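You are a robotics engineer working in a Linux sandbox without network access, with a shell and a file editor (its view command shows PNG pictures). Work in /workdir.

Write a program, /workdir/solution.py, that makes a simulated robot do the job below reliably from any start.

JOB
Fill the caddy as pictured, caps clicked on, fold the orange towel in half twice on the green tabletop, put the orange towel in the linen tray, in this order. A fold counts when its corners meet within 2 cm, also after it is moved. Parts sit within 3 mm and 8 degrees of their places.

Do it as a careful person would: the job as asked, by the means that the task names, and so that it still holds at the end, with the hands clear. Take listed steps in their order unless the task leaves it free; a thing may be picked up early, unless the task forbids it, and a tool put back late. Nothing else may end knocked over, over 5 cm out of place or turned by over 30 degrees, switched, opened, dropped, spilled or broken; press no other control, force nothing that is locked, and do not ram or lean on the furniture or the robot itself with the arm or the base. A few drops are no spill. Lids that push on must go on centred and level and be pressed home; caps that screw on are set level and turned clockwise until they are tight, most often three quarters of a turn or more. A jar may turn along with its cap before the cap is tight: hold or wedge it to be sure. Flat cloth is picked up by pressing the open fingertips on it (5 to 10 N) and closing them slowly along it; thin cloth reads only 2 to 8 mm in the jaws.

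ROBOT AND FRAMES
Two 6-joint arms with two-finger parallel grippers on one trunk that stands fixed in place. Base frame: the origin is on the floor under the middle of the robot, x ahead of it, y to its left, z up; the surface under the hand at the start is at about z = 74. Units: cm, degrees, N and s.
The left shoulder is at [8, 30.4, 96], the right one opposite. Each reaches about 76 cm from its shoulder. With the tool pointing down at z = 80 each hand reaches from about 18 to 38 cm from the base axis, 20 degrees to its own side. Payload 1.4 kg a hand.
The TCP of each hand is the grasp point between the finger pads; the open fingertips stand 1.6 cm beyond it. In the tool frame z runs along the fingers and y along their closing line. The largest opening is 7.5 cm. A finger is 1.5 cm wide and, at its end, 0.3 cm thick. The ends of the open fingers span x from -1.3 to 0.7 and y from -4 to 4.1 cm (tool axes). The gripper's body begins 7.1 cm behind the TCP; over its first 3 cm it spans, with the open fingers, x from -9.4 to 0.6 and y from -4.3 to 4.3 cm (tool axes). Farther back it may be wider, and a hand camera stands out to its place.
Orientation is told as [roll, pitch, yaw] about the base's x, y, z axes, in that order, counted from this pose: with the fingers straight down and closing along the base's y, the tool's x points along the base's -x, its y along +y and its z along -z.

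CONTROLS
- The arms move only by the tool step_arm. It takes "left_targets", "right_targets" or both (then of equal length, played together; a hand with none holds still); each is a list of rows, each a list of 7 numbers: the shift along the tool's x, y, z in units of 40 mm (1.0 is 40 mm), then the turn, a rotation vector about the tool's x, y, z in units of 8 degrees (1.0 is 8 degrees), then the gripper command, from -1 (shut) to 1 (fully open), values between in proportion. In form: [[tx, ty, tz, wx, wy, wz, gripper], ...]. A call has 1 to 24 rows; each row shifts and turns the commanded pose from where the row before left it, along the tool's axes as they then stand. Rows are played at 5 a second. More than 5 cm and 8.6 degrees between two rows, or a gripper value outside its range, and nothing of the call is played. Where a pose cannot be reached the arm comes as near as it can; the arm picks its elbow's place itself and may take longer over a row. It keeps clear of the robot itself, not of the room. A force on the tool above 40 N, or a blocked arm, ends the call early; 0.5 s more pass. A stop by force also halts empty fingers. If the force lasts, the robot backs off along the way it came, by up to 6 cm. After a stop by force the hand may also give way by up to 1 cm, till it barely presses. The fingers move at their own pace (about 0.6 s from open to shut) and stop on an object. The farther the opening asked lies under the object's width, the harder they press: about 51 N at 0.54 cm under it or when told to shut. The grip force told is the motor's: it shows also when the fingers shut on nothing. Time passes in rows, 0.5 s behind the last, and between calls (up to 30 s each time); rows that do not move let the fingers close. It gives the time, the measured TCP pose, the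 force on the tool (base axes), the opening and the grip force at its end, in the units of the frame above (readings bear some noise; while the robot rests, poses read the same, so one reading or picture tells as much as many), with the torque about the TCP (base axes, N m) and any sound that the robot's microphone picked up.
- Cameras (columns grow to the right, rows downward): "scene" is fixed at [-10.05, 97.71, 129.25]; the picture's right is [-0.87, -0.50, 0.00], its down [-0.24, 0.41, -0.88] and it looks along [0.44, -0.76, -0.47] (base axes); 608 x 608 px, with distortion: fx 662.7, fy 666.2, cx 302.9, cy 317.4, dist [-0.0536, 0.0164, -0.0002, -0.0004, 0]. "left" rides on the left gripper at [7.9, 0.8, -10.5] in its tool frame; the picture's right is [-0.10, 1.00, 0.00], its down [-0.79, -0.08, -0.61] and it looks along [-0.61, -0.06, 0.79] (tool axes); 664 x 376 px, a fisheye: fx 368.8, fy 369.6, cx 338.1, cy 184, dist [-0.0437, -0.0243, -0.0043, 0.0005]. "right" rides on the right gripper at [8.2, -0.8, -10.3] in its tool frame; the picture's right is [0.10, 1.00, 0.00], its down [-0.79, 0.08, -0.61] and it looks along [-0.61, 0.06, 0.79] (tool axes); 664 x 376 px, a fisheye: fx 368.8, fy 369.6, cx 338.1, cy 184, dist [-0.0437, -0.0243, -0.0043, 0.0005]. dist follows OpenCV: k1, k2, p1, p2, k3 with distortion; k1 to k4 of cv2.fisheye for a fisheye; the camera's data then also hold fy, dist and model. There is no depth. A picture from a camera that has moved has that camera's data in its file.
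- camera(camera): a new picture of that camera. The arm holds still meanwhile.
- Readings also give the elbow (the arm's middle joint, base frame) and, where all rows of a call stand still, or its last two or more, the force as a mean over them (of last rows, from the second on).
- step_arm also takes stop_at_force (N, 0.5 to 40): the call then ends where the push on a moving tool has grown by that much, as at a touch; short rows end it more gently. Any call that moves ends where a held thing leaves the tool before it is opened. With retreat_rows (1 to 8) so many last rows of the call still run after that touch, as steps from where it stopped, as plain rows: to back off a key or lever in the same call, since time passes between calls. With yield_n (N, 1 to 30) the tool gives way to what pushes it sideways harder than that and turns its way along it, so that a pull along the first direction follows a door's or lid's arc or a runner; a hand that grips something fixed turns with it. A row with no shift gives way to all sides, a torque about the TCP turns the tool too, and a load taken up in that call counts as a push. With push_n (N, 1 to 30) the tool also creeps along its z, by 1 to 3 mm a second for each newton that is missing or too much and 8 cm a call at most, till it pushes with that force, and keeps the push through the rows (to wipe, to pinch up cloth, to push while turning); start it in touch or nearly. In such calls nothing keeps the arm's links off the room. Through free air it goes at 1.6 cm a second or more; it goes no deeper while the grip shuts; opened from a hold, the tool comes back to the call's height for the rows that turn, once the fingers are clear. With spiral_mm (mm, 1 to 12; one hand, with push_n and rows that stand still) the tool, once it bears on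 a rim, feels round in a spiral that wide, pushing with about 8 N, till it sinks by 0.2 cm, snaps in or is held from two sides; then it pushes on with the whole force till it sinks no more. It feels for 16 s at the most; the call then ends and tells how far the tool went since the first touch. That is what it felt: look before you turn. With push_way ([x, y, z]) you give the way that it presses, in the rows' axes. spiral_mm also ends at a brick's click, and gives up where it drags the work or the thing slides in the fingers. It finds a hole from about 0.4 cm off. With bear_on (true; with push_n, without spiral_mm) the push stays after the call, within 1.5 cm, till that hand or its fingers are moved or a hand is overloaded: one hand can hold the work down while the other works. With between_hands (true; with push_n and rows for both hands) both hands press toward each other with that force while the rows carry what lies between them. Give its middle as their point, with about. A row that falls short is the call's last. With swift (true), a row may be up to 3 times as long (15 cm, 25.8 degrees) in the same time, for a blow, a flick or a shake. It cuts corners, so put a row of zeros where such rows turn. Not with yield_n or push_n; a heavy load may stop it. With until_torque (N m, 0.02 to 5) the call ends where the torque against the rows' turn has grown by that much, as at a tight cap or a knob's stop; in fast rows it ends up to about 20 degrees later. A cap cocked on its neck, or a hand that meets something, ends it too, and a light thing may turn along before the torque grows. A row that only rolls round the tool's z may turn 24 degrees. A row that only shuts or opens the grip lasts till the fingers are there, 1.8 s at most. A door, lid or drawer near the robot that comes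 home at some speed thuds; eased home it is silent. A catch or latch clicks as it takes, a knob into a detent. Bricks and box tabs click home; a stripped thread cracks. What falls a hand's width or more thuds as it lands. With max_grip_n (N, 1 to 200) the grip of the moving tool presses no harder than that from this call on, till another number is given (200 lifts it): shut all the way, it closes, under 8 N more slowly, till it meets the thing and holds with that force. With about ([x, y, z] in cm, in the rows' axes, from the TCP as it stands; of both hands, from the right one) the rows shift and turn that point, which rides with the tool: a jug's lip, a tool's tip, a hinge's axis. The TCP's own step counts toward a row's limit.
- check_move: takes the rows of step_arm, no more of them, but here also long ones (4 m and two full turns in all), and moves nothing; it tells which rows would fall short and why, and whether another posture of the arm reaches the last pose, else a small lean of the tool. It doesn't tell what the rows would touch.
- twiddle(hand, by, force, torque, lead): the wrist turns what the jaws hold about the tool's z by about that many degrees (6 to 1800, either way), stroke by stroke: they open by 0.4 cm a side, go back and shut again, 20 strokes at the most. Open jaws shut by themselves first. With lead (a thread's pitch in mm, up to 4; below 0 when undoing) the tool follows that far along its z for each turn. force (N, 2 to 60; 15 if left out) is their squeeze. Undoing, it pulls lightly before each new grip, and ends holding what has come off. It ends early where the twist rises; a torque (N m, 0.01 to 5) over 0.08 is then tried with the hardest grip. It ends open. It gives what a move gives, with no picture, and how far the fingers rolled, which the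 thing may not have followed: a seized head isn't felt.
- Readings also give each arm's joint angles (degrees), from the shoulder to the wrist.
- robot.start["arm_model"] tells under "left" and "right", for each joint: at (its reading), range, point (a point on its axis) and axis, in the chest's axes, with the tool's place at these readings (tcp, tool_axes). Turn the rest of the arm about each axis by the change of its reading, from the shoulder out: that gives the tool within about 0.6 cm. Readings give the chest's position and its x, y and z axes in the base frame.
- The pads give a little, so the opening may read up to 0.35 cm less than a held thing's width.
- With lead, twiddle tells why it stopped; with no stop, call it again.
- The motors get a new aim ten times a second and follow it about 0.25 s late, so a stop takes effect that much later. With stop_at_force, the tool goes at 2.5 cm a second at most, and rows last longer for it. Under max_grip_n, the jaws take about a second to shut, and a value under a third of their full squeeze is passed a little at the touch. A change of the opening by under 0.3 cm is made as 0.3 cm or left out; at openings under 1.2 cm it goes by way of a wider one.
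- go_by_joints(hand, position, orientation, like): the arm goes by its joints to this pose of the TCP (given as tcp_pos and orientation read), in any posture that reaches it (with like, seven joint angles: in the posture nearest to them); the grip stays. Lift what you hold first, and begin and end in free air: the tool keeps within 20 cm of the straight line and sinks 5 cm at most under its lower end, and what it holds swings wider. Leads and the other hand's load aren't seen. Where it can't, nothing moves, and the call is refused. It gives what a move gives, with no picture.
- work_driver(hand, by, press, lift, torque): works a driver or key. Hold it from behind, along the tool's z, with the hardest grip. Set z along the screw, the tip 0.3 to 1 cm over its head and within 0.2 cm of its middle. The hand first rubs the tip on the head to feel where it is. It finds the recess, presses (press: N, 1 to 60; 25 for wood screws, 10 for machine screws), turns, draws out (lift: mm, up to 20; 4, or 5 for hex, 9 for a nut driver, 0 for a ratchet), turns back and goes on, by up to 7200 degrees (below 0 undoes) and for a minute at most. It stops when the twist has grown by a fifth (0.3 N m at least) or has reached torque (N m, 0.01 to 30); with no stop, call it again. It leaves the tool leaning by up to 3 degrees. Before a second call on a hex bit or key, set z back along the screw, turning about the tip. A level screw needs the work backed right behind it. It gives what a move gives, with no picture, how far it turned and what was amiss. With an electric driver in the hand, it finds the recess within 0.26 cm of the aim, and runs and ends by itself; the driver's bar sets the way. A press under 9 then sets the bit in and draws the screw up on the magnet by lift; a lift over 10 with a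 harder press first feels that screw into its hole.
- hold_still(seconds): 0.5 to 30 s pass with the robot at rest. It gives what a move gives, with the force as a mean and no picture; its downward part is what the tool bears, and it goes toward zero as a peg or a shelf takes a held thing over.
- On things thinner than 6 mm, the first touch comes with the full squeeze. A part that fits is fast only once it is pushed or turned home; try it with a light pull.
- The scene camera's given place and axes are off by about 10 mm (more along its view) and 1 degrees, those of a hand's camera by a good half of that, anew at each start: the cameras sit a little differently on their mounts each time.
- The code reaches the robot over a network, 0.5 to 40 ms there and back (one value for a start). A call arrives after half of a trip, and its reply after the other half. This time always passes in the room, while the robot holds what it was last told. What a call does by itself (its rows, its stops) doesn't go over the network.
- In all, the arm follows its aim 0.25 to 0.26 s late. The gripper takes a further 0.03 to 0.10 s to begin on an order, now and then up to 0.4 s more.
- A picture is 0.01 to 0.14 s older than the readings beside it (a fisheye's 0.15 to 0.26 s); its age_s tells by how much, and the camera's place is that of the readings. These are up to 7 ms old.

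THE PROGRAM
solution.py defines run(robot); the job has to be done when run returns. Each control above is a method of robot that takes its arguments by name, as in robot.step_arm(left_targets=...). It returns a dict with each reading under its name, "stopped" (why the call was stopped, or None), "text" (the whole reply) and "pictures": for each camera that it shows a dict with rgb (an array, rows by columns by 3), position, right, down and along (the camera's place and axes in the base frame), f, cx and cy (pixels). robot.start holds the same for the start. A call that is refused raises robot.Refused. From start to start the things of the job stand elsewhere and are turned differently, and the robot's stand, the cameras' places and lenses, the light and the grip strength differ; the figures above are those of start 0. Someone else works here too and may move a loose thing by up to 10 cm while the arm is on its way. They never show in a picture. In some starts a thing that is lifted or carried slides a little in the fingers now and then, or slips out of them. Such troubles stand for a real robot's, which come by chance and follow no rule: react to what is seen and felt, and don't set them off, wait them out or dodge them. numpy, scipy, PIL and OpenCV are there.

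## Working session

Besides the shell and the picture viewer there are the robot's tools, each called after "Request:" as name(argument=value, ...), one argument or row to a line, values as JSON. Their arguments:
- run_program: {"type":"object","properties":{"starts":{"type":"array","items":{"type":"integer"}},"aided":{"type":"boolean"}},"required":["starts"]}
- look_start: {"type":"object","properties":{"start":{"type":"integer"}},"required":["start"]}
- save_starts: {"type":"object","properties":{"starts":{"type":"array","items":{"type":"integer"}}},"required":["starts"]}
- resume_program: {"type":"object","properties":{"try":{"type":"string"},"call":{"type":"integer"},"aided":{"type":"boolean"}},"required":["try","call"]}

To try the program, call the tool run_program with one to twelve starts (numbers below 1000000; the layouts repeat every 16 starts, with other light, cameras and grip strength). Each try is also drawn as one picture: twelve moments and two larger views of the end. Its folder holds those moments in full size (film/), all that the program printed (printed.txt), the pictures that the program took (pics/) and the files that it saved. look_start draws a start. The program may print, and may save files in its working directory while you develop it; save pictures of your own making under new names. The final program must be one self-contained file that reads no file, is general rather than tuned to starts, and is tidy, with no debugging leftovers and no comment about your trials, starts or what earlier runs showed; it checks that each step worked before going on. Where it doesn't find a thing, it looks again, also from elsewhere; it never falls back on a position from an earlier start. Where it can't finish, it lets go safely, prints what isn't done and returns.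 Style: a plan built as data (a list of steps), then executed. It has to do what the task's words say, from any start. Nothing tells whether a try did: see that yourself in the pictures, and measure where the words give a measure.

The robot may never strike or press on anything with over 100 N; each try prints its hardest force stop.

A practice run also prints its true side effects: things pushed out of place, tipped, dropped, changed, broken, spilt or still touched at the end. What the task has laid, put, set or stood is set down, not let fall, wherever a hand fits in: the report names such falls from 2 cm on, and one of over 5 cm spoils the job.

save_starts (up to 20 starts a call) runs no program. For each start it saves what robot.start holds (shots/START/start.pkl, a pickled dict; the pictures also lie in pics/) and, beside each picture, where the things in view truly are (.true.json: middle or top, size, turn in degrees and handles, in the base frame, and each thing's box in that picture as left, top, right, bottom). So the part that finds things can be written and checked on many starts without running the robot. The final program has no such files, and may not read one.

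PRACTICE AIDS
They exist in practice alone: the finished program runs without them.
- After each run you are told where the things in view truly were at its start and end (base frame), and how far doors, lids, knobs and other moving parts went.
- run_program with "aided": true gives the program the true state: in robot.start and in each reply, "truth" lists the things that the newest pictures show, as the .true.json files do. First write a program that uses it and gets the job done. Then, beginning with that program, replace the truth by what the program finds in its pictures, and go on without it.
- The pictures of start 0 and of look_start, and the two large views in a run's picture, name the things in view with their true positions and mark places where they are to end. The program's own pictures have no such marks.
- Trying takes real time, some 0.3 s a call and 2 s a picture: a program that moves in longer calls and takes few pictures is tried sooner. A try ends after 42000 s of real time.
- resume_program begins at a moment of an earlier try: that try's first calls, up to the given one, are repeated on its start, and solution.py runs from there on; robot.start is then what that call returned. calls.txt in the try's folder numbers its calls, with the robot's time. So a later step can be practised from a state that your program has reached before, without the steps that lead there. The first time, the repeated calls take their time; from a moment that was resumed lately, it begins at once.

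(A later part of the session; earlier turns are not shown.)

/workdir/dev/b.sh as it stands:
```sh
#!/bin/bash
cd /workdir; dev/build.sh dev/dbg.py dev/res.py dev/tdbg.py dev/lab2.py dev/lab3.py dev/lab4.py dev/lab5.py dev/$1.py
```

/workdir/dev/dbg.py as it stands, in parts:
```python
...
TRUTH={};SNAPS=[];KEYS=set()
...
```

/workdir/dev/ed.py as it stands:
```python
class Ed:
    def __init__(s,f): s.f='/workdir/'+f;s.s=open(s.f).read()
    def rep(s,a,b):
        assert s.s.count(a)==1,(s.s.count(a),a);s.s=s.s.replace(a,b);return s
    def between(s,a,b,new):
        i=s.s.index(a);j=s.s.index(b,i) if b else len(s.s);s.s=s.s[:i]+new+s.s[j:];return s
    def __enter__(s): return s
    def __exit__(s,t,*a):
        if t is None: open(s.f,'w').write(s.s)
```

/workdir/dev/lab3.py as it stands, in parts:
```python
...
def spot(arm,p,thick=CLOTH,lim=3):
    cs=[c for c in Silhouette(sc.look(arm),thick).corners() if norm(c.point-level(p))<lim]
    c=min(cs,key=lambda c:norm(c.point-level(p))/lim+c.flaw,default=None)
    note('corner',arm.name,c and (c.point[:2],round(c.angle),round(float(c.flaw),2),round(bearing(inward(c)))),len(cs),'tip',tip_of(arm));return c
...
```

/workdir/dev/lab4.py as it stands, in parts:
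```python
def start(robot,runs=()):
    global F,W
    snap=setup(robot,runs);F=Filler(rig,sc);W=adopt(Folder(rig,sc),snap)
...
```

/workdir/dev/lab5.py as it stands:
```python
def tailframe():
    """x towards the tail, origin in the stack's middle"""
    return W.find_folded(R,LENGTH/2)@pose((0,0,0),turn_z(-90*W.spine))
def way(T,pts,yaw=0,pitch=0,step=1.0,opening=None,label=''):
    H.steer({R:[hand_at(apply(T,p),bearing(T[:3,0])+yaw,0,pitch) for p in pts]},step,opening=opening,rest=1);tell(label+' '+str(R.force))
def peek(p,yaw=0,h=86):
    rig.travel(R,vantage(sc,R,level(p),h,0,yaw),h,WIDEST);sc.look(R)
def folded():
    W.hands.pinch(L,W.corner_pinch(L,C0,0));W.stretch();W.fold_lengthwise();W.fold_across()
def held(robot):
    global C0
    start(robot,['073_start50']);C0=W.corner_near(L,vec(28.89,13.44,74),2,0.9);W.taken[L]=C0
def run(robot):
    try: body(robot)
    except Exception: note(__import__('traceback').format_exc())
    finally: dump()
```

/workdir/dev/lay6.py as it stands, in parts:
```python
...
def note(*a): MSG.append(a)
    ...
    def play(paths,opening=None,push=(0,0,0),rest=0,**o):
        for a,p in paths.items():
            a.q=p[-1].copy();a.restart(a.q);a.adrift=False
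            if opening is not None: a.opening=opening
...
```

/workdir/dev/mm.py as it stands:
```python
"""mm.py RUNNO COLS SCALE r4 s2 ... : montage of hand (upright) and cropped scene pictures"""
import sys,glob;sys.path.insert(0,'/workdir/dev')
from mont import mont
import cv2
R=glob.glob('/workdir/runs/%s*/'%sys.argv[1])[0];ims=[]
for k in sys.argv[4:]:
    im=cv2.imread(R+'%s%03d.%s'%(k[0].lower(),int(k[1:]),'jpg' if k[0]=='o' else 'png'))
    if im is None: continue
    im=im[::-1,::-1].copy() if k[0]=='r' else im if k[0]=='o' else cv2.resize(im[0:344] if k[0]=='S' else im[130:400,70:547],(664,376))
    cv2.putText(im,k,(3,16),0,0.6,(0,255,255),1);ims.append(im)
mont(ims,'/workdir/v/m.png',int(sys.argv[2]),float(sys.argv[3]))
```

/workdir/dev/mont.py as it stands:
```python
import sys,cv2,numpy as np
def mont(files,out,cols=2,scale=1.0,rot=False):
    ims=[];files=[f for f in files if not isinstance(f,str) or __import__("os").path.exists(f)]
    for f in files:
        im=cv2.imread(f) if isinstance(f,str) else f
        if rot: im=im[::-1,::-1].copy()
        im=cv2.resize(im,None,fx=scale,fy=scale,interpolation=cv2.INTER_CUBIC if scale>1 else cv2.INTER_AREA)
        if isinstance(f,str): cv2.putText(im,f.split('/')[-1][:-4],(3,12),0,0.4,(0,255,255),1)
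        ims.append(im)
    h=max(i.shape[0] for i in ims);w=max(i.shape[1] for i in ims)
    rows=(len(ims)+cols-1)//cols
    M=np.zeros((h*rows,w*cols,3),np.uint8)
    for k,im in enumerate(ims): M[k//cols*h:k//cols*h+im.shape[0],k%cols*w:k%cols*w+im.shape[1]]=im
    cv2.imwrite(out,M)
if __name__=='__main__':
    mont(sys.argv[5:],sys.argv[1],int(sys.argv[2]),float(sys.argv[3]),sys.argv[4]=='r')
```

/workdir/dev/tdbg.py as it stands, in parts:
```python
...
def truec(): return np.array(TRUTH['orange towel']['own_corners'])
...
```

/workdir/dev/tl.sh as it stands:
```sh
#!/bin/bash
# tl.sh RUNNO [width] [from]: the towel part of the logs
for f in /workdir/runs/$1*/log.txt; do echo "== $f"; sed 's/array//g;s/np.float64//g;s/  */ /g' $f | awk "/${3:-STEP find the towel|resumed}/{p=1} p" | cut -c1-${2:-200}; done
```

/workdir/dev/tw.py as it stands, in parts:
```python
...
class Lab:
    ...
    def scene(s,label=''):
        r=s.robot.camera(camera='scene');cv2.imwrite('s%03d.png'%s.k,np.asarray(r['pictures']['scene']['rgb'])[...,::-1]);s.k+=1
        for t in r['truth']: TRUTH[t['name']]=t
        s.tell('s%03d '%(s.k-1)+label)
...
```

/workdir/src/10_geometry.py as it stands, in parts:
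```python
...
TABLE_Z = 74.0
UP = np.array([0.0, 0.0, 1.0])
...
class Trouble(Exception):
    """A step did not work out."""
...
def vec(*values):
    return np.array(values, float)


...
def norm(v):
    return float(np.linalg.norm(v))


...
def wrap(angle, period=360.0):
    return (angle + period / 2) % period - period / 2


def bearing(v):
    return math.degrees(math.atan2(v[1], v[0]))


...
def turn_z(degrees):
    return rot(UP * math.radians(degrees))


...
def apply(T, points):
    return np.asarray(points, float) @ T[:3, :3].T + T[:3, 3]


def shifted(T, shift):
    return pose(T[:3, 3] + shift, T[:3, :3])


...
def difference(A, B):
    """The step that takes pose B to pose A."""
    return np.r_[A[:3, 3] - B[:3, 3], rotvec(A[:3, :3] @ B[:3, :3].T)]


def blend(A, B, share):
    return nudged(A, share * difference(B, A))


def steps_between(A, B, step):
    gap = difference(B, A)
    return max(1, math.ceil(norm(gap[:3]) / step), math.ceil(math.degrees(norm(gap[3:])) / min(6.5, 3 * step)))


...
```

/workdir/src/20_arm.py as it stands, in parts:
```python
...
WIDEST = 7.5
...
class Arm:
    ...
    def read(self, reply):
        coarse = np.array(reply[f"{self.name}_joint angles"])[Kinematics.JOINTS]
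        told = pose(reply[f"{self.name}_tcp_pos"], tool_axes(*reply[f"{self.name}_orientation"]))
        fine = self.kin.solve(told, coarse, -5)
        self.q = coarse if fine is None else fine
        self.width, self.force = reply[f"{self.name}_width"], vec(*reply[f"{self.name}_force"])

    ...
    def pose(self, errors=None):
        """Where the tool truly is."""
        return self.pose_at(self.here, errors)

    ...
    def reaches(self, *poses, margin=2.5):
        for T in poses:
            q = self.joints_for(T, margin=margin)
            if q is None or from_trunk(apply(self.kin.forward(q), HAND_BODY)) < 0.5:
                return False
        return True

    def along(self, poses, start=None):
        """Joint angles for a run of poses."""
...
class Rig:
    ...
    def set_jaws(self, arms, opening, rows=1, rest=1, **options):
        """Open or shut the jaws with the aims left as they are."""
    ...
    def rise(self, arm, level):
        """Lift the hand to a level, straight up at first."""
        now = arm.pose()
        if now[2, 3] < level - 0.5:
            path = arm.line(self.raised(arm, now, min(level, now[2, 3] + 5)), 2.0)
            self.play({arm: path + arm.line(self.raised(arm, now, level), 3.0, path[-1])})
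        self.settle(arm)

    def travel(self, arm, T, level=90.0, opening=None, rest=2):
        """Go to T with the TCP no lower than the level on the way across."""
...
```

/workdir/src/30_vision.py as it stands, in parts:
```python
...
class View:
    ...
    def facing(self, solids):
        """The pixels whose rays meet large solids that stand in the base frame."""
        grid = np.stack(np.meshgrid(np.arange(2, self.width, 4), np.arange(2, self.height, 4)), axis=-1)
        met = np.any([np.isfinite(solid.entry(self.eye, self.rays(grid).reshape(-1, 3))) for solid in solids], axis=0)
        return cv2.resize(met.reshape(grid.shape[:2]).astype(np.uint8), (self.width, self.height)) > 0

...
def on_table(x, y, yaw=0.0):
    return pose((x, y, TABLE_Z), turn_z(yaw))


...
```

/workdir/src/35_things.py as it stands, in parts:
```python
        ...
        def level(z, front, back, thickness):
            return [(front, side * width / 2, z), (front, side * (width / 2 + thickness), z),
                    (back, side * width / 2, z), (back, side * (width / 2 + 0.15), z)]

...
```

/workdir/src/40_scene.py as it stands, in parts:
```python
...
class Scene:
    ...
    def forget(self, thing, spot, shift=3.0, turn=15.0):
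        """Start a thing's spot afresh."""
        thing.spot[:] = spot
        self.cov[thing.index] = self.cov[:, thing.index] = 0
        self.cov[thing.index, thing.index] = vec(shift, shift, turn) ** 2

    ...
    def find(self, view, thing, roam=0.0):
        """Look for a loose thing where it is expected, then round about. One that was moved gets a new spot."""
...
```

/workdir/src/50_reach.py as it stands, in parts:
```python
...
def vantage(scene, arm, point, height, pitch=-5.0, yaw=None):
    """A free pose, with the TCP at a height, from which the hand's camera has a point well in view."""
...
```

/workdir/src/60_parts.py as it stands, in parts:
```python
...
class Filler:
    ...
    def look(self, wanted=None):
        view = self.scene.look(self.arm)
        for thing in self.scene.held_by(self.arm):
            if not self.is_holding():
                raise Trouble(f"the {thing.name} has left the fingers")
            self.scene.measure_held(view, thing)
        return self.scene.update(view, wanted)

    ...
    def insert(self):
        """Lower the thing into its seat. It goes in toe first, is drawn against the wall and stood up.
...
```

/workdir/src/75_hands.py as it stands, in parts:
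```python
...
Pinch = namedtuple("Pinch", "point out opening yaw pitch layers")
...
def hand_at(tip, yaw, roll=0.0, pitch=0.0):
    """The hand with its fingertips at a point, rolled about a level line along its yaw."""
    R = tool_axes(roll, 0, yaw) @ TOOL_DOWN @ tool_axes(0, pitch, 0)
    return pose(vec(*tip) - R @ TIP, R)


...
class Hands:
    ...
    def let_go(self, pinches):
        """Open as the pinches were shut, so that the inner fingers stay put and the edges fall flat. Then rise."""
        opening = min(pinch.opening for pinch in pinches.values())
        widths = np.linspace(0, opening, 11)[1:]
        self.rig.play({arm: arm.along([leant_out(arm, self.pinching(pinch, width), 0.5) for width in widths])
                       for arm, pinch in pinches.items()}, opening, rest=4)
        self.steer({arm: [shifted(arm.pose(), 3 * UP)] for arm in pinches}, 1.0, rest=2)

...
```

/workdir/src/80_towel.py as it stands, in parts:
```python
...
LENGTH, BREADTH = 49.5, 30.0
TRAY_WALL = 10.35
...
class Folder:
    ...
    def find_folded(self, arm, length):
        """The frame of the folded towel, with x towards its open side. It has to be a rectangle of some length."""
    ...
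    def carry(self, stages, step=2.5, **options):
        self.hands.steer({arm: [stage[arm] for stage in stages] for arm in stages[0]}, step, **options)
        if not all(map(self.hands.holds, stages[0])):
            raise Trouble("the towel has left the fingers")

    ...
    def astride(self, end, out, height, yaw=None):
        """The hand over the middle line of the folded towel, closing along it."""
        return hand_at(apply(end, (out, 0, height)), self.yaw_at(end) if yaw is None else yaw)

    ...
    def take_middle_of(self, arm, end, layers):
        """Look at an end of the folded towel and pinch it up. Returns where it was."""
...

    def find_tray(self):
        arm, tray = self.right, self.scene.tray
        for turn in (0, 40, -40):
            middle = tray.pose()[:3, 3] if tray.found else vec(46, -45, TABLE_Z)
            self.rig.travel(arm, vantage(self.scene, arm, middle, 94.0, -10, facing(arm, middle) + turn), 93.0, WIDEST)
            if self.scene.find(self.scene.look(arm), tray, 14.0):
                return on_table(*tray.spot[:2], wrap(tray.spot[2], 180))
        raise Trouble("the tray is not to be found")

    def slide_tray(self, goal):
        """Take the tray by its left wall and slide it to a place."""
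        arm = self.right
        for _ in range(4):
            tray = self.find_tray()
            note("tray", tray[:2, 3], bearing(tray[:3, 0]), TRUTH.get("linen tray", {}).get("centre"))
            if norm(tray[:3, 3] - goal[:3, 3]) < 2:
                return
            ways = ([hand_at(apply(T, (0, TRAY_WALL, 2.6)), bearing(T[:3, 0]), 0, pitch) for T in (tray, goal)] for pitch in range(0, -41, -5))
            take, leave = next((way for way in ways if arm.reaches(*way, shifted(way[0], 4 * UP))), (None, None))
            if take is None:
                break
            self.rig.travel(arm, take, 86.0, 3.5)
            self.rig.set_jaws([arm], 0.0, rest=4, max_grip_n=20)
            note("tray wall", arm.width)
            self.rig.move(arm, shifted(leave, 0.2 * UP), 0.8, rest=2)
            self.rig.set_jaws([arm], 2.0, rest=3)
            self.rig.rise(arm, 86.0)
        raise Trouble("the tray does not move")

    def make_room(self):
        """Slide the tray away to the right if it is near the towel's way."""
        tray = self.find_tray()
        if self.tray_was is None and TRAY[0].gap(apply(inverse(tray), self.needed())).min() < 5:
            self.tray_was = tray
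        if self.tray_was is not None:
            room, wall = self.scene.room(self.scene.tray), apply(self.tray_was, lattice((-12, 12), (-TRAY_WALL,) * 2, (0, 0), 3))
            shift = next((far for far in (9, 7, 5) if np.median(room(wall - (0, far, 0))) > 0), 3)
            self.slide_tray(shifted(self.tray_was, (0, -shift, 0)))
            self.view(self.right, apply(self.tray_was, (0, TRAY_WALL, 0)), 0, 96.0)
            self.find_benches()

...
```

View /workdir/v/m.png

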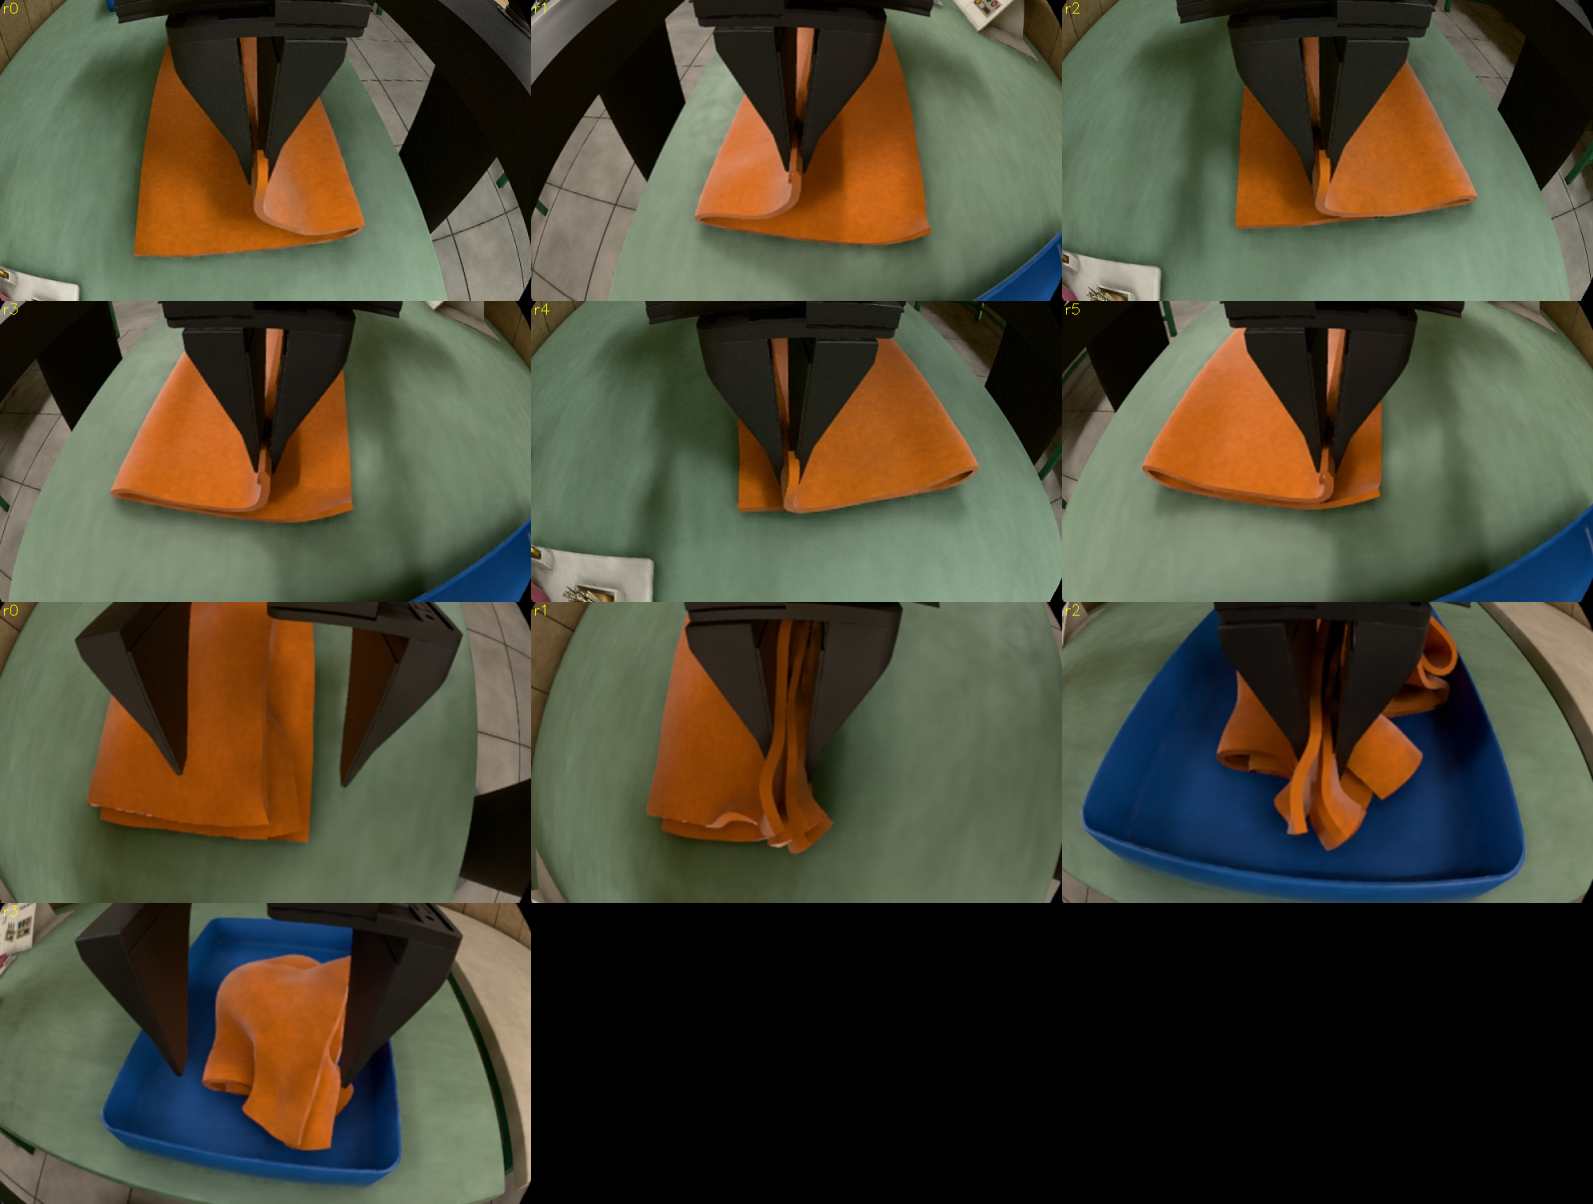

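```bash
cd /workdir; cp src/80_towel.py dev/80_towel_v2.py; python3 - <<'E'
import sys;sys.path.insert(0,'dev')
from ed import Ed
s=open('src/80_towel.py').read()
a=s.index("    def find_tray(self):");b=s.index("    def make_room(self):")
s=s[:a]+'''    def find_tray(self):
        arm, tray = self.right, self.scene.tray
        for turn in (0, 40, -40):
            middle = tray.pose()[:3, 3] if tray.found else vec(46, -45, TABLE_Z)
            self.rig.travel(arm, vantage(self.scene, arm, middle, 94.0, -10, facing(arm, middle) + turn), 93.0, WIDEST)
            if self.scene.find(self.scene.look(arm), tray, 14.0):
                return on_table(*tray.spot[:2], wrap(tray.spot[2] + 45, 180) - 45)
        raise Trouble("the tray is not to be found")

    def slide_tray(self, goal):
        """Take the tray by a long wall and slide it to a place. Returns where it then is."""
        arm = self.right
        for _ in range(4):
            tray = self.find_tray()
            note("tray", tray[:2, 3], bearing(tray[:3, 0]), goal[:2, 3], bearing(goal[:3, 0]), TRUTH.get("linen tray", {}).get("centre"))
            gap = difference(goal, tray)
            if norm(gap[:3]) < 1.5 and abs(gap[5]) < 0.07:
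                return tray
            places = [blend(tray, goal, share) for share in np.linspace(0, 1, 1 + steps_between(tray, goal, 1.2))]
            ways = ([hand_at(apply(T, (0, TRAY_WALL, 2.0)), bearing(T[:3, 0]), 0, pitch) for T in places] for pitch in range(0, -41, -5))
            way = next((way for way in ways if arm.reaches(*way, shifted(way[0], 4 * UP))), None)
            if way is None:
                break
            self.rig.travel(arm, way[0], 86.0, 3.5)
            self.rig.set_jaws([arm], 0.0, rest=4, max_grip_n=20)
            note("tray wall", arm.width)
            self.rig.play({arm: arm.along([shifted(T, 0.2 * UP) for T in way])}, rest=2)
            self.scene.forget(self.scene.tray, (*goal[:2, 3], bearing(goal[:3, 0])), 0.5, 3.0)
            self.rig.set_jaws([arm], 2.0, rest=3)
            self.rig.rise(arm, 86.0)
        raise Trouble("the tray does not move")

'''+s[b:]
open('src/80_towel.py','w').write(s)
E
cat >> dev/lab5.py <<'E'
def rel(label,yaw):
    C=truec();C=(C-C[0]*(1,1,0))@turn_z(yaw)-(0,0,74);note(label,' | '.join('%.1f %.1f %.1f'%tuple(c) for c in C),'MAX %.1f'%cdist(C[:,:2],C[:,:2]).max(),truec()[0,:2],R.width,TRUTH.get('linen tray',{}).get('centre'))
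def side(p): 
    rig.travel(L,vantage(sc,L,level(p),88,-30,-70),88,WIDEST)
E
cat > dev/e44.py <<'E'
def body(robot):
    start(robot,['074_start50']);arm=R
    spine = W.find_folded(arm, LENGTH / 2) @ pose((0, -LENGTH / 4, 0), turn_z(-90));y=bearing(spine[:3,0]);rel('start',y)
    tray=W.slide_tray(spine@pose((22,0,0)))
    spine=W.take_middle_of(arm,spine,3.4);rel('spine',y);sc.look(R);yaw=y+90
    for st in ([(-22,7.5)],[(-14,7.5)],[(-6,7.5)],[(0,6)],[(4,4.5),(8,3.0)]):
        W.carry([{arm:W.astride(tray,x,h,yaw)} for x,h in st],1.0,rest=1);rel(str(st),y);sc.look(R)
    H.let_go({arm: Pinch(apply(tray, (8, 0, 2.4)), tray[:3, 0], 5.5, yaw, 0, 2)});rel('let go',y);sc.look(R)
    peek(apply(tray,(0,0,0)),20,90)
E
dev/b.sh e44
```

```text
(no output)
```

Request:
resume_program(
  try="074_start50",
  call=532,
  aided=true,
)

```text
start 50: the program ran to its end; ended at 1020 s after 35 calls; force stops 0; side effects: none; picture: runs/076_start50/film.png
truly, at the start (base frame, cm): shampoo bottle middle [30.0, 36.7, 79.1], turned -24.0 degrees; shower gel bottle middle [41.6, -1.2, 79.1], turned 56.0 degrees; conditioner bottle middle [23.8, 22.1, 79.1], turned -7.0 degrees; tooth mug middle [32.0, 49.7, 77.5], turned -137.0 degrees; guest soap middle [34.2, 7.7, 75.1], turned 158.0 degrees; small nail brush middle [37.7, 32.1, 75.2], turned 124.0 degrees; shower coin middle [45.4, 11.8, 75.8], turned -110.0 degrees; blue bottle cap middle [33.5, 42.7, 75.0], turned -45.0 degrees; green bottle cap middle [35.9, 16.7, 75.0], turned -14.0 degrees; pink bottle cap middle [27.6, 28.6, 75.0], turned 55.0 degrees; orange towel middle [43.0, -15.5, 76.2], its own corners [[39.0, -11.4, 74.2], [54.1, -17.4, 74.3], [50.9, -25.7, 75.2], [30.7, -9.9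, 74.3]], 25% lying open; green tabletop top [52.0, -11.0, 74.0], turned 90.0 degrees; kit basket top [50.5, -45.3, 74.4], turned -84.0 degrees; token holder middle [45.6, 11.7, 74.7], turned -110.0 degrees; shower caddy middle [50.0, 26.5, 75.7], turned -90.0 degrees; leaflet middle [70.8, 21.8, 87.3], turned -82.0 degrees
truly, at the end (base frame, cm): shampoo bottle middle [53.2, 33.7, 79.9], turned -34.0 degrees; shower gel bottle middle [53.2, 27.6, 79.9], turned 86.0 degrees; conditioner bottle middle [53.3, 21.3, 79.9], turned -9.0 degrees; tooth mug middle [46.9, 34.3, 78.3], turned -156.0 degrees; guest soap middle [46.8, 28.2, 75.9], turned -90.0 degrees; small nail brush middle [46.8, 21.5, 76.1], turned -90.0 degrees; shower coin middle [53.4, 16.8, 76.1], turned -90.0 degrees; blue bottle cap middle [53.2, 33.7, 84.9], turned -6.0 degrees; green bottle cap middle [53.2, 27.6, 84.9], turned -4.0 degrees; pink bottle cap middle [53.3, 21.3, 84.9], turned 95.0 degrees; orange towel middle [42.5, -31.0, 75.7], its own corners [[47.0, -18.7, 74.7], [48.2, -19.1, 77.6], [47.4, -17.6, 76.1], [47.3, -18.7, 75.4]], 26% lying open; green tabletop top [52.0, -11.0, 74.0], turned 90.0 degrees; kit basket top [43.2, -31.0, 74.4], turned -170.0 degrees; linen tray middle [43.2, -31.0, 76.2], turned -170.0 degrees; token holder middle [41.6, 43.2, 74.7], turned -110.0 degrees; shower caddy middle [49.9, 26.5, 75.7], turned -90.0 degrees
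```

```bash
cd /workdir; dev/tl.sh 076 230 | sed 's/sides.* R /R /'; python3 dev/mm.py 076 3 0.7 r3 r4 r5 r6 r7 r8 r9 r10 r11 2>/dev/null
```

```text
== /workdir/runs/076_start50/log.txt
 [-1 c0] resumed 074_start50 11 0.009999999999999787
 [0 c534] rectangle [37.77 3.46 74. ] [ 0.17 -0.98 0. ] (27.120866220468322, 18.02610129647938) 0.8089862201799821
 [0 c534] start 0.0 0.0 0.3 | 1.0 1.5 3.2 | -0.7 0.7 1.6 | 0.5 0.7 1.1 MAX 1.8 [40.8 15.4] 7.37 None
 [1 c536] tray [ 51.5 -53.46] 6.676397097766312 [ 43.75 -30.39] -79.992023266981 [50.2, -54.2, 76.2]
 [1 c536] tray wall 0.3
 [2 c544] tray [ 44.03 -30.42] -79.27033102045228 [ 43.75 -30.39] -79.992023266981 [43.2, -31.0, 76.2]
 [3 c546] end right [39.92 -8.73] 84 34 [([-0.43, -0.06, 0.22]), ([7.58, 7.81, 8.21])]
 [3 c546] pinched right [39.3 -3.4] 10 0 1.06
 [3 c546] spine 0.0 0.0 0.3 | 1.0 1.4 3.1 | -0.7 0.7 1.7 | 0.5 0.7 1.1 MAX 1.7 [40.6 15.6] 1.06 [43.2, -31.0, 76.2]
 [4 c552] [(-22, 7.5)] 0.0 0.0 0.3 | 1.0 1.4 3.1 | -0.7 0.7 1.7 | 0.5 0.6 1.1 MAX 1.7 [41.9 9.7] 0.91 [43.2, -31.0, 76.2]
 [5 c554] [(-14, 7.5)] 0.0 0.0 0.3 | 1.0 1.3 3.1 | -0.7 0.7 1.7 | 0.5 0.7 1.1 MAX 1.8 [43.6 2. ] 0.91 [43.2, -31.0, 76.2]
 [6 c556] [(-6, 7.5)] 0.0 0.0 0.3 | 0.5 1.4 2.4 | -0.7 0.8 1.1 | 0.6 0.6 0.8 MAX 1.5 [45.5 -7.4] 0.91 [43.2, -31.0, 76.2]
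 [7 c558] [(0, 6)] 0.0 0.0 5.0 | 5.6 0.8 3.5 | 4.7 0.4 5.7 | 1.1 0.2 5.4 MAX 5.7 [ 46.8 -15.2] 0.91 [43.2, -31.0, 76.2]
 [8 c560] [(4, 4.5), (8, 3.0)] 0.0 0.0 0.7 | 0.6 1.1 3.6 | -0.9 0.7 2.1 | 0.2 0.3 1.4 MAX 1.6 [ 46.9 -18.3] 0.91 [43.2, -31.0, 76.2]
 [9 c562] let go 0.0 0.0 0.7 | 0.6 1.1 3.6 | -1.0 0.6 2.1 | 0.1 0.3 1.4 MAX 1.7 [ 47. -18.7] 5.47 [43.2, -31.0, 76.2]
```

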